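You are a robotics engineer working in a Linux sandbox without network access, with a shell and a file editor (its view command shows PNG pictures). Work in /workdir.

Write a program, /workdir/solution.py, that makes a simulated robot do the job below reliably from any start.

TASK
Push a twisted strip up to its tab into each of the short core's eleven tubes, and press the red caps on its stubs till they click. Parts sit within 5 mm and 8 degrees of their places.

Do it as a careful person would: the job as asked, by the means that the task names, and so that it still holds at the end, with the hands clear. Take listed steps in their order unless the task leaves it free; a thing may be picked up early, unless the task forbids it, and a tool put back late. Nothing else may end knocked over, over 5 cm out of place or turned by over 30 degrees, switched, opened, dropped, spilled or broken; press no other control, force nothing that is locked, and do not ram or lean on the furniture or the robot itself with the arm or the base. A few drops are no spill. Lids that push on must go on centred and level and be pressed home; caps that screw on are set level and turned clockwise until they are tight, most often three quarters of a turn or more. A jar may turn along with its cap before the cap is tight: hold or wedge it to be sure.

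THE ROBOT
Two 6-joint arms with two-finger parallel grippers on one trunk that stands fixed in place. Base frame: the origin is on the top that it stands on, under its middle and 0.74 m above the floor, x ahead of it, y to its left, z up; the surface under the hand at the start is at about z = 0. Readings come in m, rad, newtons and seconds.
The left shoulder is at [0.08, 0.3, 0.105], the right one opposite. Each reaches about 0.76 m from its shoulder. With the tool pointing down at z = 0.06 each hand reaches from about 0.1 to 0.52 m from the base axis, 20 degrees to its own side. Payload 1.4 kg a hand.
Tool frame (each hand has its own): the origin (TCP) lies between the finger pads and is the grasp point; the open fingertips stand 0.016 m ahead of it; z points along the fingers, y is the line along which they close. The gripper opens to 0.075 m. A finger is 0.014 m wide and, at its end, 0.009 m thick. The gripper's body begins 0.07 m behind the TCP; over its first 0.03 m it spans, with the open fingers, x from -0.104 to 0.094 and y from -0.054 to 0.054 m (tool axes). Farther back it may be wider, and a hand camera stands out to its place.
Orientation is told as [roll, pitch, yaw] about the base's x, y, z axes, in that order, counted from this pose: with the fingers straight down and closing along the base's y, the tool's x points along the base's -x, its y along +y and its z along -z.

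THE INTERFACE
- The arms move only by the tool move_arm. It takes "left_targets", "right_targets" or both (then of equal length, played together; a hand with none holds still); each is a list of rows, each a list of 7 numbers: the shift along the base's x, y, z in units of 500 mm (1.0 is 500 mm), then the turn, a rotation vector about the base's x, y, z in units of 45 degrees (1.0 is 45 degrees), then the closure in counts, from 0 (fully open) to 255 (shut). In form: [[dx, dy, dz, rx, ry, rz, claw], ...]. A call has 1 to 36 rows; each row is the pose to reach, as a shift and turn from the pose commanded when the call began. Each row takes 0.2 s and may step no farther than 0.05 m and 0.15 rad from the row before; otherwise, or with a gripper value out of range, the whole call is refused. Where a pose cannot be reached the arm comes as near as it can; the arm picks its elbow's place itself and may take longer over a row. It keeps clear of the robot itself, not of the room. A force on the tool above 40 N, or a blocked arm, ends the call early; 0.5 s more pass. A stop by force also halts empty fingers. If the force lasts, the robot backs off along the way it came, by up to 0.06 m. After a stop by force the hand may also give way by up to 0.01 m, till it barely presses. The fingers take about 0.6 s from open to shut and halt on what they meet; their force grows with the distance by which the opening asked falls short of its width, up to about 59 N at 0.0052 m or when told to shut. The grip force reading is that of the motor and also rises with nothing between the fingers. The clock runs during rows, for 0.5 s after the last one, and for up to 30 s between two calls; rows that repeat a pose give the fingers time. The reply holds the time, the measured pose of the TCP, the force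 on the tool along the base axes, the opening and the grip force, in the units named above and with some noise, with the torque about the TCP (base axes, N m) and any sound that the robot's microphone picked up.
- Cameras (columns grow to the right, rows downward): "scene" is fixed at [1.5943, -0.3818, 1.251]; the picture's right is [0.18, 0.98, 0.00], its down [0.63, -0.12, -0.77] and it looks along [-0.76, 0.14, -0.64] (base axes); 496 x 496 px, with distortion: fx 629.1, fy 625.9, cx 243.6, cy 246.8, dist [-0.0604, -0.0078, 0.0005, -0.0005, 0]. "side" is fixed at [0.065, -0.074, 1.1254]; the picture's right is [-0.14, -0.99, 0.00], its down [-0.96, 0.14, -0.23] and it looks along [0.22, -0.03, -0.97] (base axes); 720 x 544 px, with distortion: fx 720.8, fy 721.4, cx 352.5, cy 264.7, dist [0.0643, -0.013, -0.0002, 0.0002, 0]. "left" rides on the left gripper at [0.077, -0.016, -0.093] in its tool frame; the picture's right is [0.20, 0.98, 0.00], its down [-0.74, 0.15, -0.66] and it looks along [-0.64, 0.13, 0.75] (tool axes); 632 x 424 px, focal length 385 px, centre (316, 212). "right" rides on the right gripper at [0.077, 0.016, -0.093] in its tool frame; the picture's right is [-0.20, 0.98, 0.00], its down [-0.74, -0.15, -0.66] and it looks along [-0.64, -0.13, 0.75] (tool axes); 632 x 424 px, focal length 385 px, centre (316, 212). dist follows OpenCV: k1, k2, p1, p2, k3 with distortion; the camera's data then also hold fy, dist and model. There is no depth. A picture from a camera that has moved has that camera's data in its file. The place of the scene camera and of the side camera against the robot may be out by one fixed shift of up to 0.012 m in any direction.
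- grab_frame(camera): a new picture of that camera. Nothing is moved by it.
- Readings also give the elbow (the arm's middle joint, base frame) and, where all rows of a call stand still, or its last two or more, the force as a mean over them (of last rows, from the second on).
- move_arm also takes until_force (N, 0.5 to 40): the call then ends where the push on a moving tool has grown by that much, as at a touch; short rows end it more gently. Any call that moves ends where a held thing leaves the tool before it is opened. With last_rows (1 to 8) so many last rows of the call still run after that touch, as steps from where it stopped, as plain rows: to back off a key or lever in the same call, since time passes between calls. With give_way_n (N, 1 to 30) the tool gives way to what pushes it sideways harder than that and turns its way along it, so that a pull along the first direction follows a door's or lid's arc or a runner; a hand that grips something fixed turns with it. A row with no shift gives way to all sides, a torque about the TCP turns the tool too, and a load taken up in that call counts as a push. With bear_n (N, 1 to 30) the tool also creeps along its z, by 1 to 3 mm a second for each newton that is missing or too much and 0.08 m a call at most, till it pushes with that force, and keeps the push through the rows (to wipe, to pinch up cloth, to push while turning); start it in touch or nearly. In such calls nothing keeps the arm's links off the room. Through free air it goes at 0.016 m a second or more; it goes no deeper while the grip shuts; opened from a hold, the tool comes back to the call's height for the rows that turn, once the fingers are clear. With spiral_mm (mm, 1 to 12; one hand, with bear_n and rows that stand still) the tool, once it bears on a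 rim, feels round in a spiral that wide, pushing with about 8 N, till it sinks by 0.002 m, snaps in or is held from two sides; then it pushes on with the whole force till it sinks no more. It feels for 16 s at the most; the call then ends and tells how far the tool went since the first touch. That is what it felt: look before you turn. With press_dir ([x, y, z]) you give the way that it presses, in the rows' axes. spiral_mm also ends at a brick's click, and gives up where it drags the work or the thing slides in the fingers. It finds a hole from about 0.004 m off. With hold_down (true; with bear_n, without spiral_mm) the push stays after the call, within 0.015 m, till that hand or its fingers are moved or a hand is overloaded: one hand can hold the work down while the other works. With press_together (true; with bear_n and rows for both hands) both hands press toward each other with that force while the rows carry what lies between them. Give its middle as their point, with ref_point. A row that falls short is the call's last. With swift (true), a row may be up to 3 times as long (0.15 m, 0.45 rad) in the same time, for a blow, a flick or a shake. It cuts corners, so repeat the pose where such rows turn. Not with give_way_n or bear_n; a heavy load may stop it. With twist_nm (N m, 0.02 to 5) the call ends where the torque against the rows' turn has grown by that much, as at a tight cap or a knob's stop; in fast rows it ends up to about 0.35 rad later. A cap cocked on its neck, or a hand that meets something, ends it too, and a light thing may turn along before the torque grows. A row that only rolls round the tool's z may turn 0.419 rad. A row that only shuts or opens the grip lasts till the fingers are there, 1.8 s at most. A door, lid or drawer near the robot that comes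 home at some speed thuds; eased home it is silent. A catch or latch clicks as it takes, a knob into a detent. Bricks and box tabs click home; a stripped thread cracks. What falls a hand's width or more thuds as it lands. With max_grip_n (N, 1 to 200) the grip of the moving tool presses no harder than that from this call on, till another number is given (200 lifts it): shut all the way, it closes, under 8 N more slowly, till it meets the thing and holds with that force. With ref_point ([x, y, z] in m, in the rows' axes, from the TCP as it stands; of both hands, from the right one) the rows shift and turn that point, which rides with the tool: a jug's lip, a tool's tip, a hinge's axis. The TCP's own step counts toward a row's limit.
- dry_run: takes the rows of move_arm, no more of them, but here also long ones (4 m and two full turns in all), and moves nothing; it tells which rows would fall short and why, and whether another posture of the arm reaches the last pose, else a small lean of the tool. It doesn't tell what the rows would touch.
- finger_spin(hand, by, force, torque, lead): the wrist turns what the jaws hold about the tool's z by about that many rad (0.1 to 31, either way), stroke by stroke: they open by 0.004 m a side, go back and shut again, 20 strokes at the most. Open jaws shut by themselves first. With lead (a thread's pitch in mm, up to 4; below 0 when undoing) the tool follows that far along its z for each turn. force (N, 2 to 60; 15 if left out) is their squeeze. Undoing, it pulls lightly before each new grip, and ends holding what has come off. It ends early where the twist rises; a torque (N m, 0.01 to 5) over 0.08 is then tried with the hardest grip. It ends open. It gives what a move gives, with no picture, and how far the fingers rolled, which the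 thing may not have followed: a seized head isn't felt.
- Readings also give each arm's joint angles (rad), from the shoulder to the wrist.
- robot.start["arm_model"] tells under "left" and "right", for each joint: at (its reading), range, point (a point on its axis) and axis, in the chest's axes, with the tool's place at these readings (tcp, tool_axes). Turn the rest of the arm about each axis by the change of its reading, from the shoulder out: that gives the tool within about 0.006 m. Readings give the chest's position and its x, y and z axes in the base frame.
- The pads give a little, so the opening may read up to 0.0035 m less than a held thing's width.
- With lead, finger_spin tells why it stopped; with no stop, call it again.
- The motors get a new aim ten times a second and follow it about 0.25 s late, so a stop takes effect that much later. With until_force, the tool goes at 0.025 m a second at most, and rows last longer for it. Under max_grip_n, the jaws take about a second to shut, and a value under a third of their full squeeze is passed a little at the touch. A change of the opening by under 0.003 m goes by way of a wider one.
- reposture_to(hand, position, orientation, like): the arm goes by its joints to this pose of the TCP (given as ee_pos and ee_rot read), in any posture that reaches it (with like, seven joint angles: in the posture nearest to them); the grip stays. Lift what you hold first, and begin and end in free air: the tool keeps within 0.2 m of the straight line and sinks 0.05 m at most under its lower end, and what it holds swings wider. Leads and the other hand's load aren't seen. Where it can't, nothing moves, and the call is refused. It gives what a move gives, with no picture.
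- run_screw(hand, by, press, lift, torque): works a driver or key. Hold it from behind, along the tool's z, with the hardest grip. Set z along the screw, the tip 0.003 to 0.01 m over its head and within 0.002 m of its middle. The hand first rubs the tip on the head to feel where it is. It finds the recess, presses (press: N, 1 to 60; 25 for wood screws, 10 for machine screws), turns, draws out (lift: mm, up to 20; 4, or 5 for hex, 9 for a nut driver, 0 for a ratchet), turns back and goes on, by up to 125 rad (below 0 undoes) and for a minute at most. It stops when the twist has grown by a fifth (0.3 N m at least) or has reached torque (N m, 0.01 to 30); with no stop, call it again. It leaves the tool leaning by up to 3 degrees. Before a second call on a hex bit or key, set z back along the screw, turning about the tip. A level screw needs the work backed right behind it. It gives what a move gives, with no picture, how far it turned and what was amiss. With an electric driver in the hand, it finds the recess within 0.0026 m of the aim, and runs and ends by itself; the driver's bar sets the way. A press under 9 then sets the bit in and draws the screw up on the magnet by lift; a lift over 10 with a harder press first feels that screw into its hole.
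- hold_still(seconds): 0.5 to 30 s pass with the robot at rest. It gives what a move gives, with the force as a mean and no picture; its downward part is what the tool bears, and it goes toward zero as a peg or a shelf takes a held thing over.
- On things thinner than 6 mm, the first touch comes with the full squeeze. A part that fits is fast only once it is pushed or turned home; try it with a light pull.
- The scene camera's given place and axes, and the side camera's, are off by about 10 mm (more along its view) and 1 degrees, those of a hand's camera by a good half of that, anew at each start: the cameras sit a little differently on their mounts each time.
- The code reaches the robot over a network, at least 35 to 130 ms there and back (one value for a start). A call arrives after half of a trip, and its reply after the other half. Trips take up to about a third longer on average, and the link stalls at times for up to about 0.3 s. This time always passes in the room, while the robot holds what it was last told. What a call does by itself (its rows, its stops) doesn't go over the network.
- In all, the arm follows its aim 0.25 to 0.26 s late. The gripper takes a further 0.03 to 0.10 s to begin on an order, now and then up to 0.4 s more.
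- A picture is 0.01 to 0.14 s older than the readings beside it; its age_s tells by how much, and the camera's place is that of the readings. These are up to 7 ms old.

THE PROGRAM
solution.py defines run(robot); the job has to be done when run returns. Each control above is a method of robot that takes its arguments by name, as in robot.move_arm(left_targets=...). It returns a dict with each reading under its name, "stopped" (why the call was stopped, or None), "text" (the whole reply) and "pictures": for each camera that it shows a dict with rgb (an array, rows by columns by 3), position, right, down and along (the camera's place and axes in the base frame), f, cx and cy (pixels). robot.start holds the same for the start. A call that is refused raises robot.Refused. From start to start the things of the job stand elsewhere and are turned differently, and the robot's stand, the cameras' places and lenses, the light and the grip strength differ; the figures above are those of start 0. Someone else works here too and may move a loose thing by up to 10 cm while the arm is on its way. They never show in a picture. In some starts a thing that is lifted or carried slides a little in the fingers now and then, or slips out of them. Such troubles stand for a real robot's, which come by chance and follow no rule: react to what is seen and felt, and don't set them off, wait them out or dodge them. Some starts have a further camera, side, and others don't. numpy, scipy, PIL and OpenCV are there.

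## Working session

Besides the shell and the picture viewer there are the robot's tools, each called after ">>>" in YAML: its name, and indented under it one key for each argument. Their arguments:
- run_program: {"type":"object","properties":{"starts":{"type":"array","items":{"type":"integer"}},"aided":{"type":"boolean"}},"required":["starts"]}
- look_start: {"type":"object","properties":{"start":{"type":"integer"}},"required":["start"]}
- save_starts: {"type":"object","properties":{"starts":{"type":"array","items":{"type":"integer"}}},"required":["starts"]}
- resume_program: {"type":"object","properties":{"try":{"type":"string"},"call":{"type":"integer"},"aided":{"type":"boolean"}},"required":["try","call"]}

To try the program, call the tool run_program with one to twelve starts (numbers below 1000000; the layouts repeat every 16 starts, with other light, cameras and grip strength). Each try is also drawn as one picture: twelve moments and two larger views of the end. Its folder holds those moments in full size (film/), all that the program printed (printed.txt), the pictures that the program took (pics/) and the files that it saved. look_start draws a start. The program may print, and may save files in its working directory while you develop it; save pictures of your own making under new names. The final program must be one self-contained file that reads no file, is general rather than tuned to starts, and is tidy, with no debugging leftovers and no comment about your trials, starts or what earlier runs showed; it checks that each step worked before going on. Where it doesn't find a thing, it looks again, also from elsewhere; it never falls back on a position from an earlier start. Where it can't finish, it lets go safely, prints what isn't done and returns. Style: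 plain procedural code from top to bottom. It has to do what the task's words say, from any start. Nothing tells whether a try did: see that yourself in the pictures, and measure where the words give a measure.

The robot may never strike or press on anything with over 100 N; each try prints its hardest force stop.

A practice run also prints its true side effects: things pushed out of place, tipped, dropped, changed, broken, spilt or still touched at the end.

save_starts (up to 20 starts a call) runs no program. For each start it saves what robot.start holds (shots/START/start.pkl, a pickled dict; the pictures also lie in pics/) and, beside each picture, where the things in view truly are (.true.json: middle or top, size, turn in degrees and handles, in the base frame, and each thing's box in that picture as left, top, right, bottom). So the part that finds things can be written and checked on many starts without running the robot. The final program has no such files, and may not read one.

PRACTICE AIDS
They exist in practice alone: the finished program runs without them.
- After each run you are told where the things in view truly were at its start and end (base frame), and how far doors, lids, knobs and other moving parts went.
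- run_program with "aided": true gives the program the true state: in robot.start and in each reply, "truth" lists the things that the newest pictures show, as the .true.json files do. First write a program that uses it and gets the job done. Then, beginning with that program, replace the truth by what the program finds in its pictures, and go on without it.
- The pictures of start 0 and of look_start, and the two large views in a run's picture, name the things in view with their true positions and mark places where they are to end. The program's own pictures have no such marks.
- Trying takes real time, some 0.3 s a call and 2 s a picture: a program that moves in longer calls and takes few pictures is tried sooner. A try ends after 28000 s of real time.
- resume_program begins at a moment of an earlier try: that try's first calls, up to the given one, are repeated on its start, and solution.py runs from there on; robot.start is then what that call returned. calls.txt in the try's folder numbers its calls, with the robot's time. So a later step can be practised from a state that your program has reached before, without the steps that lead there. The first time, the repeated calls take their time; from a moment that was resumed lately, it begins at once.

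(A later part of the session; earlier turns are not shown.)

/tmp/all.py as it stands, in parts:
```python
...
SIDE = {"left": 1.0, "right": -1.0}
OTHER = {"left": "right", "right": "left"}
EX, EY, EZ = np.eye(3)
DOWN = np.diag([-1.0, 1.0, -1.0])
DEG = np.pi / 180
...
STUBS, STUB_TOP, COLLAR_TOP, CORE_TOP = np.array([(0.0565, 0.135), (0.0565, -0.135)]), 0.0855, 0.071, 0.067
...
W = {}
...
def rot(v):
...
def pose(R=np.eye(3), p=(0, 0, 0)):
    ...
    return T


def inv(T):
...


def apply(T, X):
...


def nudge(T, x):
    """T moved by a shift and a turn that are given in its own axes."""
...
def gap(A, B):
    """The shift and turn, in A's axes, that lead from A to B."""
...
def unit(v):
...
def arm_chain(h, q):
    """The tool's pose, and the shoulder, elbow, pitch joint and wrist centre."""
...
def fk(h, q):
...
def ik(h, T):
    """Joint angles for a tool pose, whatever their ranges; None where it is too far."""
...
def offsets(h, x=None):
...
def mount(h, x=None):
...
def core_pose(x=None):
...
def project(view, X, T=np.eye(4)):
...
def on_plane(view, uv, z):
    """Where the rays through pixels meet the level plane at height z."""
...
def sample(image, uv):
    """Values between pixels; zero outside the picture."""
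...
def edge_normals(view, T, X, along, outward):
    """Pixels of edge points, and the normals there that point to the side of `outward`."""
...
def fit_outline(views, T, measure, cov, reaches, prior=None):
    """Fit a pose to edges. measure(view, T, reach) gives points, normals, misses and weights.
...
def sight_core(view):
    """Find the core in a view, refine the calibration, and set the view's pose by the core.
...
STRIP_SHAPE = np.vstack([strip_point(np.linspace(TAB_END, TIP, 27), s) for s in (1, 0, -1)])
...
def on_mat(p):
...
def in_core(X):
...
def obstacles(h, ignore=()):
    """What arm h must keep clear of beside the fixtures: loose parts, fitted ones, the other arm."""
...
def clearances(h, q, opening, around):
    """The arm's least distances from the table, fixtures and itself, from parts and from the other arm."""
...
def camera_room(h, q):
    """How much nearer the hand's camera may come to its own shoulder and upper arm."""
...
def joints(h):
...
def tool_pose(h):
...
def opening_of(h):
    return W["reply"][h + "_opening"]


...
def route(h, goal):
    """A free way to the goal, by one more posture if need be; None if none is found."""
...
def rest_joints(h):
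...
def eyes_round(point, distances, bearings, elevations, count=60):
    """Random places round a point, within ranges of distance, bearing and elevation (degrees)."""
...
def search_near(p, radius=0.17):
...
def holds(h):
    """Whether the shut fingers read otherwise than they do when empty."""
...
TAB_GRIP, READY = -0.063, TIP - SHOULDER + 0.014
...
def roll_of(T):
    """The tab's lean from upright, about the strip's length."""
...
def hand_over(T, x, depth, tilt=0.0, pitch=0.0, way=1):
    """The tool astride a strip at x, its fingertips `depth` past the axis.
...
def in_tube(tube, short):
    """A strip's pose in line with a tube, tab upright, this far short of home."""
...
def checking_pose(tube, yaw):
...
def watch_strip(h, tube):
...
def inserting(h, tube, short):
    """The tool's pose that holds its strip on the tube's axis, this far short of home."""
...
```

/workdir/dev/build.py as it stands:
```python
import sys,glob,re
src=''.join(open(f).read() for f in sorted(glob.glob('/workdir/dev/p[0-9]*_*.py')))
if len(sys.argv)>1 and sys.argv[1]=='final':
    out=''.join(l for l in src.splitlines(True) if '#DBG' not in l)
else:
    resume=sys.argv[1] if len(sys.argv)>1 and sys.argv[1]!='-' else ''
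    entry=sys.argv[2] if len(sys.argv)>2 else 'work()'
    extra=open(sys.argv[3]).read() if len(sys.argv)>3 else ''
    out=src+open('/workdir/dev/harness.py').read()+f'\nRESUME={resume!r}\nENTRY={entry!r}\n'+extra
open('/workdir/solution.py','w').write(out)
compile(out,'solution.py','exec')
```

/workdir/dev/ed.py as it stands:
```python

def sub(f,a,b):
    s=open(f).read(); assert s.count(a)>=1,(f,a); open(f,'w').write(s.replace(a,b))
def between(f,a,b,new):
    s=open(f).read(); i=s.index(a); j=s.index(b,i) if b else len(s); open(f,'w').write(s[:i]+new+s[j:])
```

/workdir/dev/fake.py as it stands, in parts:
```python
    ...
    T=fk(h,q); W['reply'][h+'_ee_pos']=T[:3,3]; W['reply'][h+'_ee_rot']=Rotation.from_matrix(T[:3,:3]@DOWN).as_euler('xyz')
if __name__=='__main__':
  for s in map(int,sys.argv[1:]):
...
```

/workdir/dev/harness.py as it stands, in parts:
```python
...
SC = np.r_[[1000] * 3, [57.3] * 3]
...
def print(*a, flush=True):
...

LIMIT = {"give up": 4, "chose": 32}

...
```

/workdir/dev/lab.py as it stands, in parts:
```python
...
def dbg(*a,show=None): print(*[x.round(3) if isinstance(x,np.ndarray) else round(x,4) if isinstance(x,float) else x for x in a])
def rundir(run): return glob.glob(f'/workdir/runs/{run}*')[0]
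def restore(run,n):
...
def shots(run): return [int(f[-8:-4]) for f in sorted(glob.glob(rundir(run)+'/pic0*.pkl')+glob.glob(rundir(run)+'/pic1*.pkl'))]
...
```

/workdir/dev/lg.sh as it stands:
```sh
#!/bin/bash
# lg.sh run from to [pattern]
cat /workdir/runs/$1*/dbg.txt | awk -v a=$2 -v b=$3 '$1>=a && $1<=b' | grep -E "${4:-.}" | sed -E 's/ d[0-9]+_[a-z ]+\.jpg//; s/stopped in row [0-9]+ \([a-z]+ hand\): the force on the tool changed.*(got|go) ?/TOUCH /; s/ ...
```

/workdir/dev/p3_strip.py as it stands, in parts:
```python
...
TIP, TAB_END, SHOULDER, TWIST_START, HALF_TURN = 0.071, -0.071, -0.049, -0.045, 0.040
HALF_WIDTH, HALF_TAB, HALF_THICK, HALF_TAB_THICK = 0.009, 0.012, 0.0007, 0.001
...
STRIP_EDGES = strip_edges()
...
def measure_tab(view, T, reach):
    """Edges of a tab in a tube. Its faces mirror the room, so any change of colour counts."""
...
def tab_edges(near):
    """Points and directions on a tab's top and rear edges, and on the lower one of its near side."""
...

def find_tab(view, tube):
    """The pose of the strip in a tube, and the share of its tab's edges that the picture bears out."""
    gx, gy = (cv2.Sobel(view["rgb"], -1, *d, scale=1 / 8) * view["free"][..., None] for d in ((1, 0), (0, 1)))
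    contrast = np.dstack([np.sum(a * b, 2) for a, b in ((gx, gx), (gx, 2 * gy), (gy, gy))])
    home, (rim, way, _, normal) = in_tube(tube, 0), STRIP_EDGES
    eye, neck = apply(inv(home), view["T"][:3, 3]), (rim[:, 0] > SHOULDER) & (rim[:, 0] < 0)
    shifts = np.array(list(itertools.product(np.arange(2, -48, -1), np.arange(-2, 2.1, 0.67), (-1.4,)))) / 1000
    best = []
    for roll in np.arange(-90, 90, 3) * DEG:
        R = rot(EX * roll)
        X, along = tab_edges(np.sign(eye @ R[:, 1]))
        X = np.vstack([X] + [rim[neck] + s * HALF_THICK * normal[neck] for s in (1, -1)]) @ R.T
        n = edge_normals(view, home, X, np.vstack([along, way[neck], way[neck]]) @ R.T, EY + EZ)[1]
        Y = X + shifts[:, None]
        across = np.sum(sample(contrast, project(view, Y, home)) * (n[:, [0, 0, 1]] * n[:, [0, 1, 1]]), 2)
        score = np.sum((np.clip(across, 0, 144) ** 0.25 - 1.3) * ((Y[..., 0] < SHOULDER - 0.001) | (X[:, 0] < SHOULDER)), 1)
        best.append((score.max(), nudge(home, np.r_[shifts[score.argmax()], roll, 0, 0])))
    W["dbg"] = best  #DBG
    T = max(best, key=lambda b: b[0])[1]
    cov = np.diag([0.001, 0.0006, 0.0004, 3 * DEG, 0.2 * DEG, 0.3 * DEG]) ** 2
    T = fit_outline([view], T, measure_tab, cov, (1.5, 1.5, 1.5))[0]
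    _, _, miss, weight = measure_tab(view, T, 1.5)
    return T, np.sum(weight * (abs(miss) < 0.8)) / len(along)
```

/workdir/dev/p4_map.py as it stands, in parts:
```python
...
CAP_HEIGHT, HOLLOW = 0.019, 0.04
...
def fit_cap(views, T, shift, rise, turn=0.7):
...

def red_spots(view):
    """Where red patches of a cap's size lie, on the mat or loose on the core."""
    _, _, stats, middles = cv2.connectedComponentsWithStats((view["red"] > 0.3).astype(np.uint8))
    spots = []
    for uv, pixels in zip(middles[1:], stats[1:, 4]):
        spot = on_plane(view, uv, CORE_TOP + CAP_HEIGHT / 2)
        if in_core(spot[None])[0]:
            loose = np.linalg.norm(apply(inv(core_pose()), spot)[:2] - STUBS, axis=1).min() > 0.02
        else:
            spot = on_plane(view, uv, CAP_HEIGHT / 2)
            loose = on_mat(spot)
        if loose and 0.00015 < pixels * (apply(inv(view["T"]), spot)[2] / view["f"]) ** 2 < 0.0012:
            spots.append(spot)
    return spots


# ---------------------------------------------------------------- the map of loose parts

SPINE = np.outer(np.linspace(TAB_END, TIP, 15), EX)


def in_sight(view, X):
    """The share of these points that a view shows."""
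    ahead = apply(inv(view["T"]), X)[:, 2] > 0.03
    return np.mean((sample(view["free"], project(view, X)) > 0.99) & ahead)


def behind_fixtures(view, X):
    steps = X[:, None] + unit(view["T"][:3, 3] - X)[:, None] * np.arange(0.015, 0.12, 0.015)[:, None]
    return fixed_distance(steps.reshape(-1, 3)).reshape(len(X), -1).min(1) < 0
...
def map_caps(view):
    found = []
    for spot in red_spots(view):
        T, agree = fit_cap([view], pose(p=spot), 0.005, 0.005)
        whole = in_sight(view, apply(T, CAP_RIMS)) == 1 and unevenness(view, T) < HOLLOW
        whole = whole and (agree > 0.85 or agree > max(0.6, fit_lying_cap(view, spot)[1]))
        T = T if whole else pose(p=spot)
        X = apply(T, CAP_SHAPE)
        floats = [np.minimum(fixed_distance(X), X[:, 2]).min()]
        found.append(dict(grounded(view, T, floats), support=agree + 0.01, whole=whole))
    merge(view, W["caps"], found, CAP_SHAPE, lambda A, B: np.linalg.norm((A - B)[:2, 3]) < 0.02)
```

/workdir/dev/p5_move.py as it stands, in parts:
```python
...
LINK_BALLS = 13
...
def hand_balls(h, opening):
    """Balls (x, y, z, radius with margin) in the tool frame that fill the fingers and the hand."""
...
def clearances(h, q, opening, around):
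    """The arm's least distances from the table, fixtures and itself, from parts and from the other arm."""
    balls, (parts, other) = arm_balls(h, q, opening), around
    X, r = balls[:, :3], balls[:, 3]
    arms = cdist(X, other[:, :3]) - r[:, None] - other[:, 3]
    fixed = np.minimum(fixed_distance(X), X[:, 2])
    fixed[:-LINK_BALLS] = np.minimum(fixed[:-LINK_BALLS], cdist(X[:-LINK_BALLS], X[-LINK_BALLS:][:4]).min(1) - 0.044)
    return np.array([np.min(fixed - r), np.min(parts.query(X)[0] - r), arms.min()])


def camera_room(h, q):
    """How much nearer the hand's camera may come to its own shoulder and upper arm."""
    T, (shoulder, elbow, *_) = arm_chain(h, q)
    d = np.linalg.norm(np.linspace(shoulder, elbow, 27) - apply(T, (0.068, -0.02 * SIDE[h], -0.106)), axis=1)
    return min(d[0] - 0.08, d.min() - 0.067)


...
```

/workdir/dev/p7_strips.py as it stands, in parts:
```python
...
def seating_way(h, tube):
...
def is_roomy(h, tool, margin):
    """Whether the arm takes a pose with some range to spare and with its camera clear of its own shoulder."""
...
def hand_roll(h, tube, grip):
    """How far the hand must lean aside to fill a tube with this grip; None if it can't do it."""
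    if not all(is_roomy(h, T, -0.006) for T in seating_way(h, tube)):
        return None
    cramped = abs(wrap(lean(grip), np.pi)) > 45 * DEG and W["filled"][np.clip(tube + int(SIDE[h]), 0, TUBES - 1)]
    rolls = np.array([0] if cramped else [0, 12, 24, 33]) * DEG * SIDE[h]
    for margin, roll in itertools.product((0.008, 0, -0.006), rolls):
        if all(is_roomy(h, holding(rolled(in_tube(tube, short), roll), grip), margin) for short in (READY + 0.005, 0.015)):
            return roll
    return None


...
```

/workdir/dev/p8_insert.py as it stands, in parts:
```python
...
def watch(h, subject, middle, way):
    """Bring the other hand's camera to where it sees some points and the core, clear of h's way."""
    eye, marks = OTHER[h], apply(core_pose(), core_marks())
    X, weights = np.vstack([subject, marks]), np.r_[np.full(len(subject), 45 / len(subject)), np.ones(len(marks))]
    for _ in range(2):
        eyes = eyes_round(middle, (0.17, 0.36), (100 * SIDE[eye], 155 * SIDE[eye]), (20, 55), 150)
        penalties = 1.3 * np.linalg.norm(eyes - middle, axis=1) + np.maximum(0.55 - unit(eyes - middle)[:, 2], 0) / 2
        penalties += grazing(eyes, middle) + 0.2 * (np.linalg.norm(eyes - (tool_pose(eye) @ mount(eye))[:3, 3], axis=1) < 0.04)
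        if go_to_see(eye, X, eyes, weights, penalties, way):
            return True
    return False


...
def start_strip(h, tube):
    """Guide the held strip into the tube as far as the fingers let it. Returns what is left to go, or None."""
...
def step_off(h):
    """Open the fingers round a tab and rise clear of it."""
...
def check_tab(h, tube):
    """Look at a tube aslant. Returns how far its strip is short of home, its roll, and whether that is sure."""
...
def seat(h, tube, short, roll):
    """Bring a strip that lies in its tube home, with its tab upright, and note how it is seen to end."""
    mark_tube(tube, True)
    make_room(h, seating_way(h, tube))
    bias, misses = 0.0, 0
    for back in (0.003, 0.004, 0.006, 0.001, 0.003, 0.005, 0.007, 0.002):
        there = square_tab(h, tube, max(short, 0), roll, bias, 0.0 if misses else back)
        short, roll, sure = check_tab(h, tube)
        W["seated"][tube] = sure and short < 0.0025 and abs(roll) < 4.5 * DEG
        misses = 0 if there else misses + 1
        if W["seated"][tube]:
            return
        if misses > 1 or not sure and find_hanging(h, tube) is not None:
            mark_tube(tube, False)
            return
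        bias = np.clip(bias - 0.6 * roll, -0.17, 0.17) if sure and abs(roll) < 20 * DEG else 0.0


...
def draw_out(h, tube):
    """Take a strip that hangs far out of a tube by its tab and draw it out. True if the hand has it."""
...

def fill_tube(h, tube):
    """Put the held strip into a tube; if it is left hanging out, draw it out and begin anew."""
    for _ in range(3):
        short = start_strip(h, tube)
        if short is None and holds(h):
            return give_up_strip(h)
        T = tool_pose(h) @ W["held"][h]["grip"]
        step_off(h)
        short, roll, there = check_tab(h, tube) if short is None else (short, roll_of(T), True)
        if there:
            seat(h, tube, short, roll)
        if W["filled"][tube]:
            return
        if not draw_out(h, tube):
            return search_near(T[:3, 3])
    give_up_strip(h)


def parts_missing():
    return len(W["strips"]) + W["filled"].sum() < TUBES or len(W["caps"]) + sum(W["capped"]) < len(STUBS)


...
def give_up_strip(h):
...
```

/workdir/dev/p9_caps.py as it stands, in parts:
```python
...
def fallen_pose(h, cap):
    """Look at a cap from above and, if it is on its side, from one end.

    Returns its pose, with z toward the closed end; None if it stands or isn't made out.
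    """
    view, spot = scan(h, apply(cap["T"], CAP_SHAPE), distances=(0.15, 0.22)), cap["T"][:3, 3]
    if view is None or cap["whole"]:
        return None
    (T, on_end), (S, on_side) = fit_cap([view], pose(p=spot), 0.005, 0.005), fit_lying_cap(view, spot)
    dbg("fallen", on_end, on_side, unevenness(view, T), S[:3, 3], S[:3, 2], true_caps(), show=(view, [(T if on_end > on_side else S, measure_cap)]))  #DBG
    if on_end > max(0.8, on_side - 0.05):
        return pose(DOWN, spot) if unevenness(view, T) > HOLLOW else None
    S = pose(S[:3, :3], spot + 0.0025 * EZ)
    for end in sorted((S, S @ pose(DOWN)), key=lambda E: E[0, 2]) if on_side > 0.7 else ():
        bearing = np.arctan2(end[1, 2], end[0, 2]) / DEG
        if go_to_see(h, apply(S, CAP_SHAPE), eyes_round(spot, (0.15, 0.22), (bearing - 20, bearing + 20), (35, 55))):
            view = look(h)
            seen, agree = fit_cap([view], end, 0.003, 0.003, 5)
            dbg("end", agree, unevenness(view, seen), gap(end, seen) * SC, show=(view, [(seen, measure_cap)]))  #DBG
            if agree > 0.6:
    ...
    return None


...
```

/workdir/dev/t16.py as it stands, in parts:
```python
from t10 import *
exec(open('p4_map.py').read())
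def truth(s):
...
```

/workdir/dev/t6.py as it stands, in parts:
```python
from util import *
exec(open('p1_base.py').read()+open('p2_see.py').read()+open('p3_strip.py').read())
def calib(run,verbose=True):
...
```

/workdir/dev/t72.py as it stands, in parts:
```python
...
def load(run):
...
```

View /workdir/v/m.png

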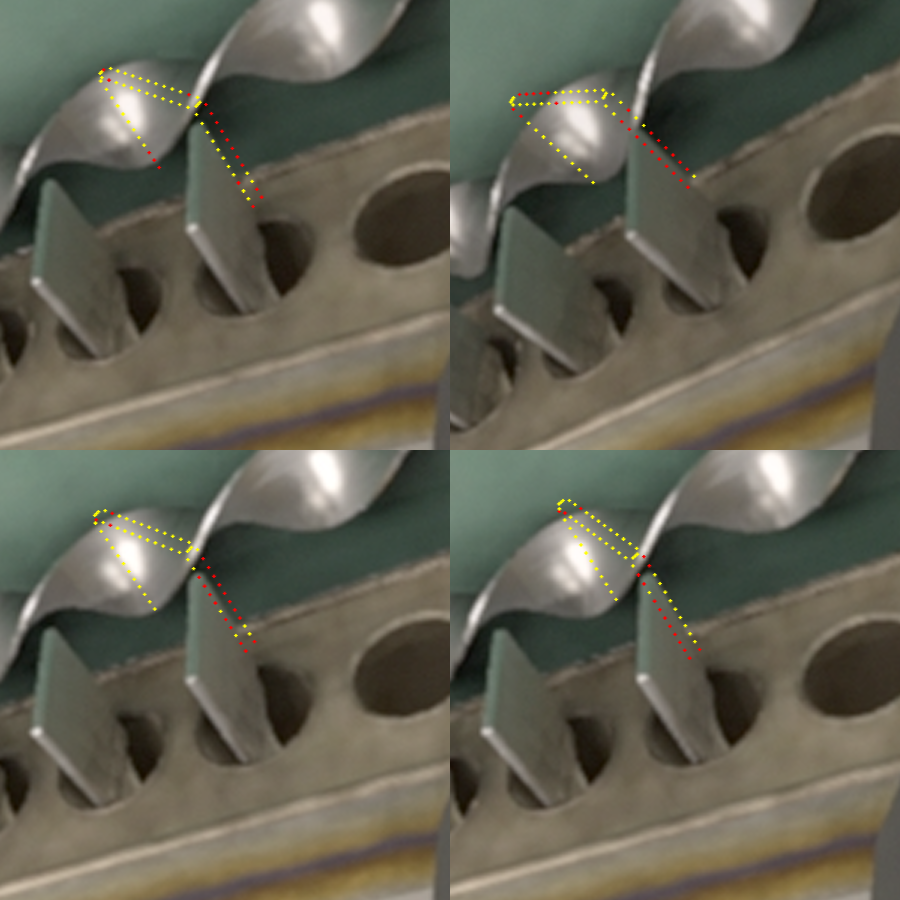

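```bash
cd /workdir/dev; cat > /tmp/e1.py <<'EOF'
from ed import *
between('p3_strip.py','def find_tab(view, tube):',None,'''def tab_guesses(view, tube):
    """Poses of a strip in a tube, by how well its edges match contrasts: for each roll the best, and the best near home."""
    gx, gy = (cv2.Sobel(view["rgb"], -1, *d, scale=1 / 8) * view["free"][..., None] for d in ((1, 0), (0, 1)))
    contrast = np.dstack([np.sum(a * b, 2) for a, b in ((gx, gx), (gx, 2 * gy), (gy, gy))])
    home, (rim, way, _, normal) = in_tube(tube, 0), STRIP_EDGES
    eye, neck = apply(inv(home), view["T"][:3, 3]), (rim[:, 0] > SHOULDER) & (rim[:, 0] < 0)
    shifts = np.array(list(itertools.product(np.arange(2, -48, -1), np.arange(-2, 2.1, 0.67), (-1.4,)))) / 1000
    guesses = []
    for roll in np.arange(-90, 90, 3) * DEG:
        R = rot(EX * roll)
        X, along = tab_edges(np.sign(eye @ R[:, 1]))
        X = np.vstack([X] + [rim[neck] + s * HALF_THICK * normal[neck] for s in (1, -1)]) @ R.T
        n = edge_normals(view, home, X, np.vstack([along, way[neck], way[neck]]) @ R.T, EY + EZ)[1]
        Y = X + shifts[:, None]
        across = np.sum(sample(contrast, project(view, Y, home)) * (n[:, [0, 0, 1]] * n[:, [0, 1, 1]]), 2)
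        outside = (Y[..., 0] < SHOULDER - 0.001) | (X[:, 0] < SHOULDER)
        score = np.sum((np.clip(across, 0, 144) ** 0.25 - 1.3) * outside, 1)
        for k in {score.argmax(), score[shifts[:, 0] > -0.006].argmax()}:
            guesses.append((score[k], np.r_[shifts[k], roll, 0, 0]))
    return [d for score, d in sorted(guesses, key=lambda g: -g[0])]


def find_tab(view, tube):
    """The pose of the strip in a tube, and the share of its tab's edges that the picture bears out."""
    cov = np.diag([0.001, 0.0006, 0.0004, 3 * DEG, 0.2 * DEG, 0.3 * DEG]) ** 2
    guesses, fits = tab_guesses(view, tube), []
    at_home = next(d for d in guesses if d[0] > -0.006 and abs(d[3]) < 13 * DEG)
    for d in guesses[:40] + [at_home]:
        if d is at_home or len(fits) < 3 and all(abs(d[0] - e[0]) > 0.008 or abs(d[3] - e[3]) > 0.5 for *_, e in fits):
            T = fit_outline([view], nudge(in_tube(tube, 0), d), measure_tab, cov, (1.5, 1.5, 1.5))[0]
            _, _, miss, weight = measure_tab(view, T, 1.5)
            fits.append((T, np.sum(weight * (abs(miss) < 0.8)) / len(tab_edges(1)[0]), d))
    W["dbg"] = fits  #DBG
    return max(fits, key=lambda fit: fit[1] + 0.05 * (fit is fits[0]))[:2]
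''')
EOF
PYTHONPATH=. python /tmp/e1.py; cat > /tmp/t.py <<'EOF'
import sys,re; sys.path.insert(0,'/workdir/dev')
from lab import *
import random
rows=[]
for d in sorted(glob.glob('/workdir/runs/03[45]_*'))[int(sys.argv[1])::2]:
    run=os.path.basename(d); L=[l.split() for l in open(d+'/dbg.txt') if re.match(r'\d+ tab (True|False)',l)]
    random.seed(1)
    pick=[l for l in L if float(l[3])<0.78 or abs(eval(l[4])[0])>4 or random.random()<0.12]
    for l in pick:
        n=int(l[0])
        try: v=restore(run,n)
        except Exception: continue
        sg=sight_core(v)
        tool=tool_pose(v['hand']); tube=min(range(11),key=lambda k:min(np.linalg.norm((checking_pose(k,y*DEG*SIDE[v['hand']])-tool)[:3,3])+np.linalg.norm(gap(checking_pose(k,y*DEG*SIDE[v['hand']]),tool)[3:]) for y in (-38,26,-50)))
        T,share=find_tab(v,tube); fits=W['dbg']; g=gap(in_tube(tube,0),T)*SC
        emp=[k for k in (tube-1,tube+1) if 0<=k<11 and not W['filled'][k]]
        es=[find_tab(v,k)[1] for k in emp]; e0=W['dbg'][0][1] if emp else None
        rows.append((run,n,tube,fits[0][1],share,g[0],g[3],eval(l[4])[0],' '.join(l[5:-1]),es,e0))
pickle.dump(rows,open(f'/tmp/rows{sys.argv[1]}.pkl','wb'))
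EOF
(timeout 550 python /tmp/t.py 0 & timeout 550 python /tmp/t.py 1; wait); python - <<'EOF'
import pickle,numpy as np
R=pickle.load(open('/tmp/rows0.pkl','rb'))+pickle.load(open('/tmp/rows1.pkl','rb'))
print(len(R))
for r in R:
    if abs(r[5]-r[7])>2 or r[4]<0.72: print(r[0][2:],r[1],r[2],*[round(float(x),2) for x in r[3:8]],r[8])
e=np.array([x for r in R for x in r[9]]); print(len(e),np.sort(e)[-12:].round(2),np.median(e)); e=np.array([r[10] for r in R if r[10] is not None]); print(np.sort(e)[-6:].round(2))
EOF
```

```text
229
4_start33 193 3 0.66 0.66 -19.26 2.55 -19.3 [(0.391, 0.043, 3)]
4_start33 401 8 0.71 0.71 -18.11 7.97 -18.1 [(0.391, 0.043, 172)]
4_start33 456 9 0.69 0.69 -19.2 2.54 -19.2 [(0.391, 0.043, 177)]
4_start33 467 9 0.68 0.68 -4.16 0.41 -4.2 [(0.405, 0.043, 180)]
4_start33 534 2 0.7 0.7 -0.27 0.73 -0.3 [(0.408, 0.043, 180)]
4_start33 548 8 0.7 0.7 0.24 -10.04 0.2 [(0.409, 0.042, 168)]
4_start33 559 8 0.7 0.7 0.38 0.27 0.4 [(0.409, 0.043, 180)]
4_start41 453 9 0.39 0.39 0.35 -2.34 0.4 [(0.409, 0.043, 0)]
4_start41 503 10 0.62 0.67 -4.83 -6.2 -5.4 [(0.404, 0.043, 174)]
5_start34 82 10 0.61 0.61 -4.22 -0.68 -4.2 [(0.405, 0.043, 180)]
5_start34 94 10 0.49 0.49 0.47 -3.39 0.5 [(0.409, 0.043, 180)]
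5_start34 218 7 0.62 0.62 0.31 -2.93 0.3 [(0.409, 0.043, 176)]
5_start34 416 3 0.59 0.59 0.49 -15.63 0.5 [(0.409, 0.042, 14)]
5_start34 517 1 0.56 0.56 -2.49 -11.94 -2.5 [(0.406, 0.042, 11)]
5_start34 616 7 0.66 0.66 0.42 -3.13 0.4 [(0.409, 0.043, 176)]
5_start34 624 10 0.51 0.51 0.48 -3.53 0.5 [(0.409, 0.043, 180)]
5_start34 626 10 0.71 0.71 0.61 -0.29 0.6 [(0.409, 0.043, 180)]
5_start39 248 9 0.51 0.92 -4.58 0.5 -43.1 [(0.405, 0.043, 0)]
5_start39 250 9 0.56 0.92 -4.22 -0.27 -43.5 [(0.405, 0.043, 0)]
5_start39 252 9 0.45 0.97 -4.18 0.79 -43.0 [(0.405, 0.043, 0)]
5_start39 265 9 0.56 0.94 -4.23 0.58 -44.1 [(0.405, 0.043, 0)]
5_start39 267 9 0.41 0.92 -4.24 -0.31 -46.3 [(0.405, 0.043, 0)]
5_start39 269 9 0.54 0.94 -4.15 0.81 -42.1 [(0.405, 0.043, 0)]
5_start39 282 9 0.52 0.97 -4.17 0.49 -43.4 [(0.405, 0.043, 0)]
5_start39 284 9 0.51 0.95 -4.2 -0.24 -45.2 [(0.405, 0.043, 0)]
5_start39 286 9 0.53 0.93 -4.14 0.83 -43.0 [(0.405, 0.043, 0)]
5_start59 116 10 0.48 0.81 0.08 0.65 -46.6 [(0.409, 0.043, 0)]
4_start31 201 2 0.49 0.61 -4.54 -12.31 -33.1 []
4_start31 203 2 0.38 0.45 -0.78 -1.02 -35.3 []
4_start31 205 2 0.51 0.51 -23.98 -22.7 -24.0 []
4_start38 1076 10 0.57 0.57 0.01 -1.18 0.0 [(0.408, 0.043, 179)]
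4_start43 335 7 0.71 0.76 -5.89 23.25 -18.1 [(0.391, 0.043, 7)]
4_start43 345 7 0.71 0.71 0.29 -11.85 0.3 [(0.409, 0.042, 13)]
5_start44 97 0 0.72 0.72 -12.17 -2.75 -12.2 [(0.398, 0.043, 177)]
5_start44 106 0 0.68 0.68 0.29 14.43 0.3 [(0.409, 0.042, 165)]
5_start49 335 5 0.62 0.88 0.08 -0.26 -17.7 [(0.409, 0.043, 180)]
5_start49 337 5 0.51 0.9 0.12 -0.58 -19.0 [(0.409, 0.043, 180)]
5_start49 349 5 0.56 0.91 -0.28 0.14 -19.3 [(0.409, 0.043, 180)]
5_start49 351 5 0.42 0.89 0.18 -0.25 -18.9 [(0.409, 0.043, 180)]
5_start49 361 5 0.66 0.85 0.13 -0.29 -19.4 [(0.409, 0.043, 180)]
5_start49 363 5 0.47 0.86 0.12 -0.41 -18.9 [(0.409, 0.043, 180)]
5_start61 165 10 0.34 0.71 -0.24 0.73 -34.0 [(0.409, 0.043, 180)]
5_start61 167 10 0.65 0.65 -0.33 -0.12 -0.3 [(0.409, 0.043, 180)]
5_start61 169 10 0.56 0.77 -0.17 1.08 -38.6 [(0.409, 0.043, 180)]
5_start61 182 10 0.49 0.79 -0.06 0.71 -45.7 [(0.409, 0.043, 180)]
5_start61 184 10 0.61 0.61 -0.1 -0.36 -0.1 [(0.409, 0.043, 180)]
5_start61 186 10 0.55 0.55 -38.6 19.22 -38.6 [(0.409, 0.043, 180)]
5_start61 197 10 0.54 0.75 0.13 0.73 -45.8 [(0.409, 0.043, 180)]
5_start61 199 10 0.65 0.65 -0.1 -0.17 -0.1 [(0.409, 0.043, 180)]
5_start61 201 10 0.48 0.48 -39.35 20.83 -39.3 [(0.409, 0.043, 180)]
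5_start61 214 10 0.4 0.76 -0.07 0.71 -34.1 [(0.409, 0.043, 180)]
5_start61 216 10 0.63 0.63 0.44 -0.7 0.4 [(0.409, 0.043, 180)]
5_start61 218 10 0.49 0.69 0.2 0.37 -37.4 [(0.409, 0.043, 180)]
5_start61 230 10 0.53 0.8 -0.02 0.79 -45.6 [(0.409, 0.043, 180)]
5_start61 232 10 0.69 0.69 -0.1 -0.38 -0.1 [(0.409, 0.043, 180)]
5_start61 234 10 0.5 0.69 0.28 0.41 -39.4 [(0.409, 0.043, 180)]
164 [0.6  0.6  0.61 0.61 0.61 0.61 0.61 0.61 0.62 0.63 0.66 0.71] 0.39939445
[0.61 0.61 0.61 0.61 0.66 0.71]
```

```bash
cd /workdir/dev; cat > /tmp/w.py <<'EOF'
import sys,re; sys.path.insert(0,'/workdir/dev')
from lab import *
import lab
def put(h,q):
    T=fk(h,q-offsets(h)); W['reply'][h+'_ee_pos']=T[:3,3]; W['reply'][h+'_ee_rot']=Rotation.from_matrix(T[:3,:3]@DOWN).as_euler('xyz')
def prep(run,n,roll=None):
    L=[l.split() for l in open(rundir(run)+'/dbg.txt') if re.match(r'\d+ ',l) and int(l.split()[0])<=n]
    ch=[l for l in L if l[1]=='chose'][-1]; pl=[l for l in L if l[1]=='plan'][-1]; ro=[l for l in L if l[1]=='roll'][-1]
    tube,h=int(ch[2]),ch[3]; info=eval(' '.join(pl[3:-1]))
    restore(run,max(k for k in shots(run) if k<=n))
    G=inv(hand_over(np.eye(4),TAB_GRIP,info[4],pitch=info[2]*DEG))
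    W['held'][h]={'grip':G,'shape':STRIP_SHAPE,'roll':(float(ro[2]) if roll is None else roll)*DEG}
    W['reply'][h+'_opening']=0.001
    put(h,ik(h,inserting(h,tube,READY+0.005)))
    return h,tube,info
if __name__=='__main__':
  for run,n,rolls in (('035_start59',128,(-33,-24,-12,0)),('035_start42',70,(-24,-12,0)),('035_start42',344,(0,)),('035_start42',419,(0,)),('035_start40',308,(0,)),('035_start61',101,(-33,-24,-12))):
   for roll in rolls:
    h,tube,info=prep(run,n,roll); e=OTHER[h]
    o=f'{run} {n} {h} tube {tube} pitch {info[2]} roll {roll} room {round(1000*min(camera_room(h,joints(h)),camera_room(h,joints(h)-offsets(h))))} other {(joints(e)/DEG).round()} gap {clearances(h,joints(h),0.002,obstacles(h))[2]:.3f}'
    log=[]
    def travel(hh,q,opening=None,make_way=True):
        r=route(hh,q); log.append('ok' if r else 'noroute'); 
        if r: log.append(np.round((fk(hh,q)@mount(hh))[:3,3]-in_tube(tube,0.04)[:3,3],2))
        return r is not None
    lab.travel=travel
    print(o,lab.watch_strip(h,tube),log)
EOF
python /tmp/w.py
```

```text
035_start59 128 right tube 9 pitch 15 roll -33 room 12 other [ -0. -27.  90.  80.   0.  -0.] gap 0.306 False []
035_start59 128 right tube 9 pitch 15 roll -24 room 4 other [ -0. -27.  90.  80.   0.  -0.] gap 0.338 True ['ok', array([-0.2 ,  0.25,  0.14])]
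035_start59 128 right tube 9 pitch 15 roll -12 room -6 other [ -0. -27.  90.  80.   0.  -0.] gap 0.383 True ['ok', array([-0.19,  0.18,  0.16])]
035_start59 128 right tube 9 pitch 15 roll 0 room -15 other [ -0. -27.  90.  80.   0.  -0.] gap 0.427 True ['ok', array([-0.24,  0.16,  0.15])]
035_start42 70 right tube 10 pitch 15 roll -24 room 18 other [ -0. -27.  90.  80.  -0.  -0.] gap 0.308 True ['ok', array([-0.15,  0.31,  0.12])]
035_start42 70 right tube 10 pitch 15 roll -12 room 7 other [ -0. -27.  90.  80.  -0.  -0.] gap 0.358 True ['ok', array([-0.15,  0.29,  0.19])]
035_start42 70 right tube 10 pitch 15 roll 0 room -3 other [ -0. -27.  90.  80.  -0.  -0.] gap 0.402 True ['ok', array([-0.15,  0.19,  0.15])]
035_start42 344 left tube 6 pitch 15 roll 0 room 254 other [ 32. -11. 118.  60.  -1.  -5.] gap -0.027 False []
035_start42 419 left tube 5 pitch 15 roll 0 room 262 other [ 37.  -7. 115.  59.   0.  -0.] gap -0.026 True ['ok', array([-0.11, -0.2 ,  0.2 ])]
035_start40 308 left tube 5 pitch 15 roll 0 room 257 other [ 65.  23.  85.  69. -15. -77.] gap -0.056 True ['ok', array([-0.11, -0.2 ,  0.2 ])]
035_start61 101 right tube 10 pitch 5 roll -33 room 10 other [-29. -15. 103.  76.  -2. 107.] gap 0.206 False []
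035_start61 101 right tube 10 pitch 5 roll -24 room 5 other [-29. -15. 103.  76.  -2. 107.] gap 0.240 True ['ok', array([-0.23,  0.25,  0.16])]
035_start61 101 right tube 10 pitch 5 roll -12 room -1 other [-29. -15. 103.  76.  -2. 107.] gap 0.285 True ['ok', array([-0.28,  0.17,  0.14])]
```

```bash
cd /workdir/dev; cat > /tmp/w2.py <<'EOF'
import sys; sys.path.insert(0,'/tmp')
from w import *
for run,n,rolls in eval(sys.argv[1]):
   for roll in rolls:
    h,tube,info=prep(run,n,roll); e=OTHER[h]; put(e,rest_joints(e))
    o=f'{run} {n} {h} tube {tube} pitch {info[2]} roll {roll} gap {clearances(h,joints(h),0.002,obstacles(h))[2]:.3f}'
    log=[]
    def travel(hh,q,opening=None,make_way=True):
        r=route(hh,q); log.append(round(float(np.linalg.norm((fk(hh,q)@mount(hh))[:3,3]-in_tube(tube,0.04)[:3,3])),2) if r else 'x')
        return r is not None
    lab.travel=travel; t=time.time()
    print(o,sum(lab.watch_strip(h,tube) for _ in range(6)),log,round(time.time()-t))
EOF
python /tmp/w2.py "(('035_start59',128,(-24,)),('035_start42',70,(-24,)),('035_start61',101,(-24,)))" & python /tmp/w2.py "(('035_start42',344,(0,)),('035_start42',419,(0,)),('035_start40',308,(0,)))"; wait
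```

```text
035_start59 128 right tube 9 pitch 15 roll -24 gap 0.339 6 [0.35, 0.36, 0.36, 0.36, 0.36, 0.37] 5
035_start42 70 right tube 10 pitch 15 roll -24 gap 0.309 6 [0.37, 0.38, 0.37, 0.35, 0.37, 0.38] 9
035_start61 101 right tube 10 pitch 5 roll -24 gap 0.378 6 [0.38, 0.36, 0.36, 0.37, 0.37, 0.38] 5
035_start42 344 left tube 6 pitch 15 roll 0 gap 0.034 2 [0.26, 0.26] 19
035_start42 419 left tube 5 pitch 15 roll 0 gap 0.061 4 [0.3, 0.28, 0.28, 0.3] 26
035_start40 308 left tube 5 pitch 15 roll 0 gap 0.062 6 [0.3, 0.28, 0.27, 0.25, 0.29, 0.3] 17
```

```bash
cd /workdir/dev; cat > /tmp/e1.py <<'EOF'
from ed import *
sub('p7_strips.py','[0, 12, 24, 33]','[0, 12, 24]')
sub('p7_strips.py','itertools.product((0.008, 0, -0.006), rolls)','itertools.product((0.006, 0, -0.005), rolls)')
sub('p7_strips.py','''    if not all(is_roomy(h, T, -0.006) for T in seating_way(h, tube)):
''','''    if SIDE[h] * in_tube(tube, 0)[1, 3] < -0.09 or not all(is_roomy(h, T, -0.006) for T in seating_way(h, tube)):
''')
sub('p8_insert.py','''    for _ in range(2):
        eyes = eyes_round(middle, (0.17, 0.36), (100 * SIDE[eye], 155 * SIDE[eye]), (20, 55), 150)
''','''    for farthest, widest, highest in ((0.36, 155, 55), (0.36, 165, 65), (0.42, 175, 65), (0.42, 175, 65)):
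        eyes = eyes_round(middle, (0.17, farthest), (100 * SIDE[eye], widest * SIDE[eye]), (20, highest), 150)
''')
EOF
PYTHONPATH=. python /tmp/e1.py; ./sm.sh 035_start53 | cut -c1-170 | tail -22
```

```text
389 7r*
393 7l (-0.063,8,15,1,0.003,0.016,-5) 0.0009 s s s
453 8r* (-0.063,0,15,-1,0.007,0.035,88) 0.0222 [463 the right upper] GIVEUP@463 False
481 8l* (-0.063,8,5,1,0.005,0.034,-75) [486 TOUCH  ]
487 8l* (0.011,0,15,1,0.007,0.027,73) 0.0078
502 8l* (-0.063,-16,5,1,0.001,0.032,-49) [507 TOUCH  ] 0.0008 s
533 9r* (-0.063,0,15,1,0.007,0.034,74) 0.0217 s s s
708 cap0 NoneNone
715 cap0 NoneNone
743 cap0 NoneNone
749 cap0 NoneNone
755 cap0 (10,-15,0.046)True [762 the force on]
763 cap0 NoneNone
769 cap0 NoneNone
775 cap0 NoneNone
781 cap0 (10,-15,0.046)False [788 the force on]
789 cap0 NoneNone
817 cap0 NoneNone
823 cap0 NoneNone
Not done: tube 11 from the left has no strip.
Not done: the left stub has no cap.
Not done: the right stub has no cap.
```

```bash
cd /workdir/dev; W=190 ./lg.sh 035_start53 453 481 | cut -c1-200 | head -14; W=190 ./lg.sh 035_start53 700 790 "chose|close|scan|plan|fallen|end|>>|down|cap |turn" | cut -c1-190 | head -34
```

```text
453 tab True 0.8223 [0.3,1.3,-1.4,-0.1,-0.0,-0.0] [(0.359, 0.043, 0)]
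453 sim 819.7 real 848 cpu 105
453 chose 8 right [0.213,-0.136,0.021] -12.03 -89.64 True 
455 close True 156.2 [0.214,-0.135,0.021] -11.14 88.25
455 plan -0.001843 (-0.063, 0, 15, -1, 0.007, 0.035, 88) True 
459 down 4.211 [-1.8,-2.2,-0.3] [-5.6, 2.1, 24.7] 
460 at grasp [-2.4,0.0,-6.5,-0.2,-0.1,0.1] 
461 shut 0.0222 59.8 True [-2.1,-0.0,-6.3,-0.2,-0.1,0.3] 
463   >> the right upper arm leant on something, up to 7 N | heard: thud | the held thing left the tool
463 give up False [0.216,-0.256,0.174] 
468 down 1.696 [0.147,0.031,0.0] [-0.3, 0.7, 20.2] 
474 down 1.511 [-0.9,2.3,0.0] [-1.0, 0.0, 25.9] 
481 sim 872.8 real 897 cpu 113
481 chose 8 left [0.177,0.097,0.007] -14.67 -59.1 True 
708 chose cap 0 left [0.232,0.141,0.01] False 
711 close False 0.1992 [0.226,0.128,0.01] 0 0
713 scan False 0.1992 [0.226,0.128,0.01] 0 0
713 plan 4.337e-18 None None 
715 fallen 0.3108 0.3818 0.08153 [0.222,0.12,0.011] [-0.867,0.498,-0.0] [([0.211, 0.114, 0.01], 0), ([0.222, 0.135, 0.01], 0)]
715 chose cap 0 left [0.226,0.128,0.01] False 
717 close False 0.1857 [0.227,0.128,0.01] 0 0
719 scan False 0.1857 [0.227,0.128,0.01] 0 0
719 plan 4.337e-18 None None 
721 fallen 0.06757 0.4133 0.2509 [0.23,0.137,0.013] [0.996,0.091,-0.002] [([0.211, 0.114, 0.01], 0), ([0.222, 0.135, 0.01], 0)]
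743 chose cap 0 left [0.231,0.138,0.01] False 
745 close False 0.1046 [0.226,0.127,0.01] 0 0
747 scan False 0.1451 [0.227,0.127,0.01] 0 0
747 plan 4.337e-18 None None 
749 chose cap 0 left [0.231,0.139,0.01] False 
751 close False 0.1316 [0.226,0.127,0.01] 0 0
753 scan False 0.2127 [0.225,0.127,0.01] 0 0
753 plan 4.337e-18 None None 
755 fallen 0.1486 0.2933 0.2043 [0.227,0.133,0.015] [0.994,-0.106,-0.0] [([0.211, 0.114, 0.01], 0), ([0.222, 0.135, 0.01], 0)]
755 chose cap 0 left [0.225,0.127,0.01] False 
757 close True 0.7938 [0.232,0.137,0.01] -1.274e-06 -0.07065
757 plan -0.0009485 (10, -15, 0.046) True 
762   >> the force on the tool passed its limit at 47 N 
762 down 15.22 [-0.321,-0.168,0.0] [-0.2, 2.5, 13.6] 
763 chose cap 0 left [0.232,0.137,0.01] False 
765 close False 0.1992 [0.225,0.127,0.01] 0 0
767 scan False 0.1992 [0.225,0.127,0.01] 0 0
767 plan -9.541e-18 None None 
769 chose cap 0 left [0.231,0.139,0.01] False 
771 close False 0.1586 [0.226,0.127,0.01] 0 0
773 scan False 0.1722 [0.226,0.128,0.01] 0 0
773 plan 4.337e-18 None None 
775 fallen 0.1757 0.3725 0.2596 [0.223,0.123,0.011] [0.479,0.878,0.0] [([0.211, 0.115, 0.01], 0), ([0.222, 0.135, 0.01], 0)]
775 chose cap 0 left [0.225,0.127,0.01] False 
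```

```bash
cd /workdir/dev; W=190 ./lg.sh 035_start53 0 700 "  cap|chose cap|laid" | cut -c1-120 | head -24; python - <<'EOF'
import sys; sys.path.insert(0,'/workdir/dev')
from lab import *
last={}
for n in shots('035_start53'):
    e=pickle.load(open(f"{rundir('035_start53')}/pic{n:04d}.pkl",'rb'))
    c=[tuple(t['centre']) for t in e['truth'] or [] if t['name'][0]=='r']
    for p in c:
        if not any(np.linalg.norm(np.subtract(p,q))<0.003 for q in last): print(n,p); last[p]=1
EOF
```

```text
54   cap [0.294,0.187,0.01] True 
54   cap [0.176,0.06,0.01] True 
54 chose cap None left [0.294,0.187,0.01] True 
67 laid [0.228,0.129,0.009] -15.39 0 0.0226 
349 laid [0.177,0.097,0.007] -14.67 -59.1 0.0083 
500 laid [0.169,-0.057,0.007] 38.79 72.85 0.0077 
601   cap [0.225,0.116,0.01] False 
601   cap [0.228,0.136,0.01] False 
624   cap [0.238,0.135,0.01] False 
624   cap [0.225,0.116,0.01] False 
649   cap [0.232,0.141,0.01] False 
674   cap [0.228,0.114,0.01] False 
674   cap [0.232,0.141,0.01] False 
5 (0.167, 0.055, 0.01)
5 (0.287, 0.182, 0.01)
71 (0.218, 0.128, 0.01)
299 (0.207, 0.106, 0.01)
514 (0.211, 0.114, 0.01)
514 (0.222, 0.135, 0.01)
```

```bash
cd /workdir/dev; cat > /tmp/e1.py <<'EOF'
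from ed import *
between('p4_map.py','def red_spots(view):','# ---------------------------------------------------------------- the map of loose','''def red_spots(view):
    """Where red patches of a cap's size lie, on the mat or loose on the core.

    A long patch gives two spots if two caps side by side fit it.
    """
    _, labels, stats, middles = cv2.connectedComponentsWithStats((view["red"] > 0.3).astype(np.uint8))
    eye, spots = view["T"][:3, 3], []
    for k in np.flatnonzero(stats[:, 4] > 30)[1:]:
        spot = on_plane(view, middles[k], CORE_TOP + CAP_HEIGHT / 2)
        if in_core(spot[None])[0]:
            loose = np.linalg.norm(apply(inv(core_pose()), spot)[:2] - STUBS, axis=1).min() > 0.02
        else:
            spot = on_plane(view, middles[k], CAP_HEIGHT / 2)
            loose = on_mat(spot)
        area = stats[k, 4] * (apply(inv(view["T"]), spot)[2] / view["f"]) ** 2
        if not loose or not 0.00015 < area < 0.002:
            continue
        X = unit(on_plane(view, np.argwhere(labels == k)[:, ::-1], spot[2]) - eye) * np.linalg.norm(spot - eye)
        way = np.linalg.svd(X - X.mean(0), full_matrices=False)[2][0]
        length = np.ptp(X @ way)
        pair = on_plane(view, project(view, spot + np.outer((-0.5, 0.5), way) * (length - 0.026)), spot[2])
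        if length > 0.036 and min(fit_cap([view], pose(p=p), 0.005, 0.005)[1] for p in pair) > 0.45:
            spots += list(pair)
        elif area < 0.0012:
            spots.append(spot)
    return spots


''')
sub('p4_map.py','np.linalg.norm((A - B)[:2, 3]) < 0.02)','np.linalg.norm((A - B)[:2, 3]) < 0.017)')
between('p5_move.py','    fixed[:-LINK_BALLS] = np.minimum(','def camera_room','''    upper_arm = np.linspace(*arm_chain(h, q)[1][:2], 12)
    hand = len(hand_balls(h, opening))
    own = [np.min(cdist(X[:hand], upper_arm[4:]).min(1) - r[:hand]) - 0.044, camera_room(h, q) + 0.004,
           np.min(cdist(X[hand:-LINK_BALLS], upper_arm), initial=1) - 0.055]
    return np.array([min(np.min(fixed - r), *own), np.min(parts.query(X)[0] - r), arms.min()])


''')
EOF
PYTHONPATH=. python /tmp/e1.py; sed -n '/^def clearances/,/^def camera_room/p' p5_move.py; cat > /tmp/t.py <<'EOF'
import sys; sys.path.insert(0,'/workdir/dev')
from lab import *
for n in (711,713,715,717,719,721,745,747,751,753,755,757,765,773,775):
    v=restore('035_start53',n); W['caps']=[]; map_caps(v)
    print(n,[(c['T'][:2,3].round(3).tolist(),round(float(c['support']),2),bool(c['whole'])) for c in W['caps']])
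bad=tot=0
for run in ('035_start48','035_start35','035_start44','034_start31','034_start26'):
  for n in shots(run)[10:45]:
    v=restore(run,n); sp=red_spots(v); tot+=len(sp)
    if len(sp)>1 and min(np.linalg.norm(a-b) for a,b in itertools.combinations(sp,2))<0.04: print('pair',run,n,np.round(sp,3).tolist())
print(tot)
EOF
python /tmp/t.py
```

```text
def clearances(h, q, opening, around):
    """The arm's least distances from the table, fixtures and itself, from parts and from the other arm."""
    balls, (parts, other) = arm_balls(h, q, opening), around
    X, r = balls[:, :3], balls[:, 3]
    arms = cdist(X, other[:, :3]) - r[:, None] - other[:, 3]
    fixed = np.minimum(fixed_distance(X), X[:, 2])
    upper_arm = np.linspace(*arm_chain(h, q)[1][:2], 12)
    hand = len(hand_balls(h, opening))
    own = [np.min(cdist(X[:hand], upper_arm[4:]).min(1) - r[:hand]) - 0.044, camera_room(h, q) + 0.004,
           np.min(cdist(X[hand:-LINK_BALLS], upper_arm), initial=1) - 0.055]
    return np.array([min(np.min(fixed - r), *own), np.min(parts.query(X)[0] - r), arms.min()])


def camera_room(h, q):
711 [([0.222, 0.116], 0.78, False), ([0.232, 0.137], 0.98, True)]
713 [([0.221, 0.116], 0.78, True), ([0.231, 0.138], 1.0, True)]
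715 [([0.221, 0.117], 0.77, True), ([0.232, 0.139], 1.0, True)]
717 [([0.222, 0.118], 0.77, False), ([0.232, 0.138], 0.89, True)]
719 [([0.221, 0.117], 0.85, True), ([0.231, 0.139], 0.79, True)]
721 [([0.221, 0.117], 0.9, True), ([0.232, 0.138], 0.82, True)]
745 [([0.221, 0.117], 0.77, False), ([0.232, 0.138], 0.82, True)]
747 [([0.222, 0.117], 0.82, True), ([0.232, 0.138], 0.78, True)]
751 [([0.221, 0.118], 0.77, False), ([0.232, 0.138], 0.81, True)]
753 [([0.219, 0.118], 0.76, False), ([0.231, 0.138], 0.83, True)]
755 [([0.221, 0.117], 0.93, True), ([0.232, 0.138], 0.79, True)]
757 [([0.221, 0.117], 0.78, False), ([0.232, 0.138], 0.92, True)]
765 [([0.22, 0.117], 0.79, True), ([0.231, 0.138], 0.81, True)]
773 [([0.22, 0.118], 0.77, False), ([0.232, 0.139], 0.79, True)]
775 [([0.219, 0.118], 0.75, True), ([0.23, 0.139], 0.87, True)]
138
```

```bash
cd /workdir/dev; cat > /tmp/e1.py <<'EOF'
from ed import *
sub('p4_map.py','(agree > 0.85 or agree >','(agree > 0.72 or agree >')
sub('p9_caps.py','''    if on_end > max(0.8, on_side - 0.05):
''','''    if on_end > max(0.72, on_side - 0.15):
''')
between('p8_insert.py','def fill_tube(h, tube):','def parts_missing','''def fill_tube(h, tube):
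    """Put the held strip into a tube; if it is left hanging out, draw it out and begin anew."""
    for _ in range(3):
        short = start_strip(h, tube)
        T, kept = tool_pose(h) @ W["held"][h]["grip"], short is None and holds(h)
        if kept:
            give_up_strip(h)
        else:
            step_off(h)
        short, roll, there = check_tab(h, tube) if short is None else (short, roll_of(T), True)
        if there:
            seat(h, tube, short, roll)
        if W["filled"][tube] or kept:
            return
        if not draw_out(h, tube):
            return search_near(T[:3, 3])
    give_up_strip(h)


''')
sub('p8_insert.py','''        bias = np.clip(bias - 0.6 * roll, -0.17, 0.17) if sure and abs(roll) < 20 * DEG else 0.0
''','''        if misses and not sure:
            short, roll = 0.0, 0.0
        bias = np.clip(bias - 0.6 * roll, -0.17, 0.17) if sure and abs(roll) < 20 * DEG else 0.0
''')
EOF
PYTHONPATH=. python /tmp/e1.py; sed -i 's/LIMIT = {"give up": 4, "chose": 32}/LIMIT = {"give up": 6, "chose": 42}/' harness.py; python build.py; (timeout 550 python fake.py 6 7 8 10 2 3 4 5 & timeout 550 python fake.py 13 0 1 11 9 12 14 15; wait) | sed -E 's/ (lr|l|r)( (lr|l|r)){10}//' | cut -c1-200
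```

```text
6 [ 0.36  -0.156] R rs- Re R R R rn- R R ls R L ls- R le- Re 10 []
7 [ 0.36  -0.156] R R R R rs- R R R ln- R L Le rn L 8 []
8 [ 0.31  -0.106] R R R R rs- R rn- rs- R L L ln- R le- Re ln- R 16 []
10 [ 0.31  -0.106] R R R R R rs- R L L ln- ln- ln- ln- ln- ls- R le- Re ls- R 13 []
2 [ 0.36  -0.056] Re R R Re L re- Le L L L rn- R le- Re 8 []
3 [ 0.36  -0.056] rn R R Re R L R ln- R Le L rs- L le- Re 16 []
4 [ 0.36  -0.006] L L L L rn- L L L R R R rn- R 7 []
5 [0.31  0.094] L L ln L Le L ln L Re R R ln Re ln Re 16 []
13 [ 0.36  -0.189] rs- rn R R R R R R rs- R ln Re ls R L le- Le 19 []
0 [ 0.36  -0.106] R R R R R R Le rs- R ln L ln L ls- R 14 []
1 [ 0.36  -0.073] R R rn- R Re R R L Le L re- Le ls- R 10 []
11 [ 0.36  -0.057] R R R R L L L L rn- L rs- L ln Le 11 []
9 [0.36  0.144] L Le L L L L L R R R rn R 4 []
12 [0.36  0.077] ls- L L ln- L ln Le ln L R R R R ln- Re rs- L 14 []
14 [ 0.36  -0.006] L L L L R R R L R ln R ln Re 14 []
15 [0.36  0.044] L L Le L Le L R rn- Re ln- R rs- R rn R 15 []
```

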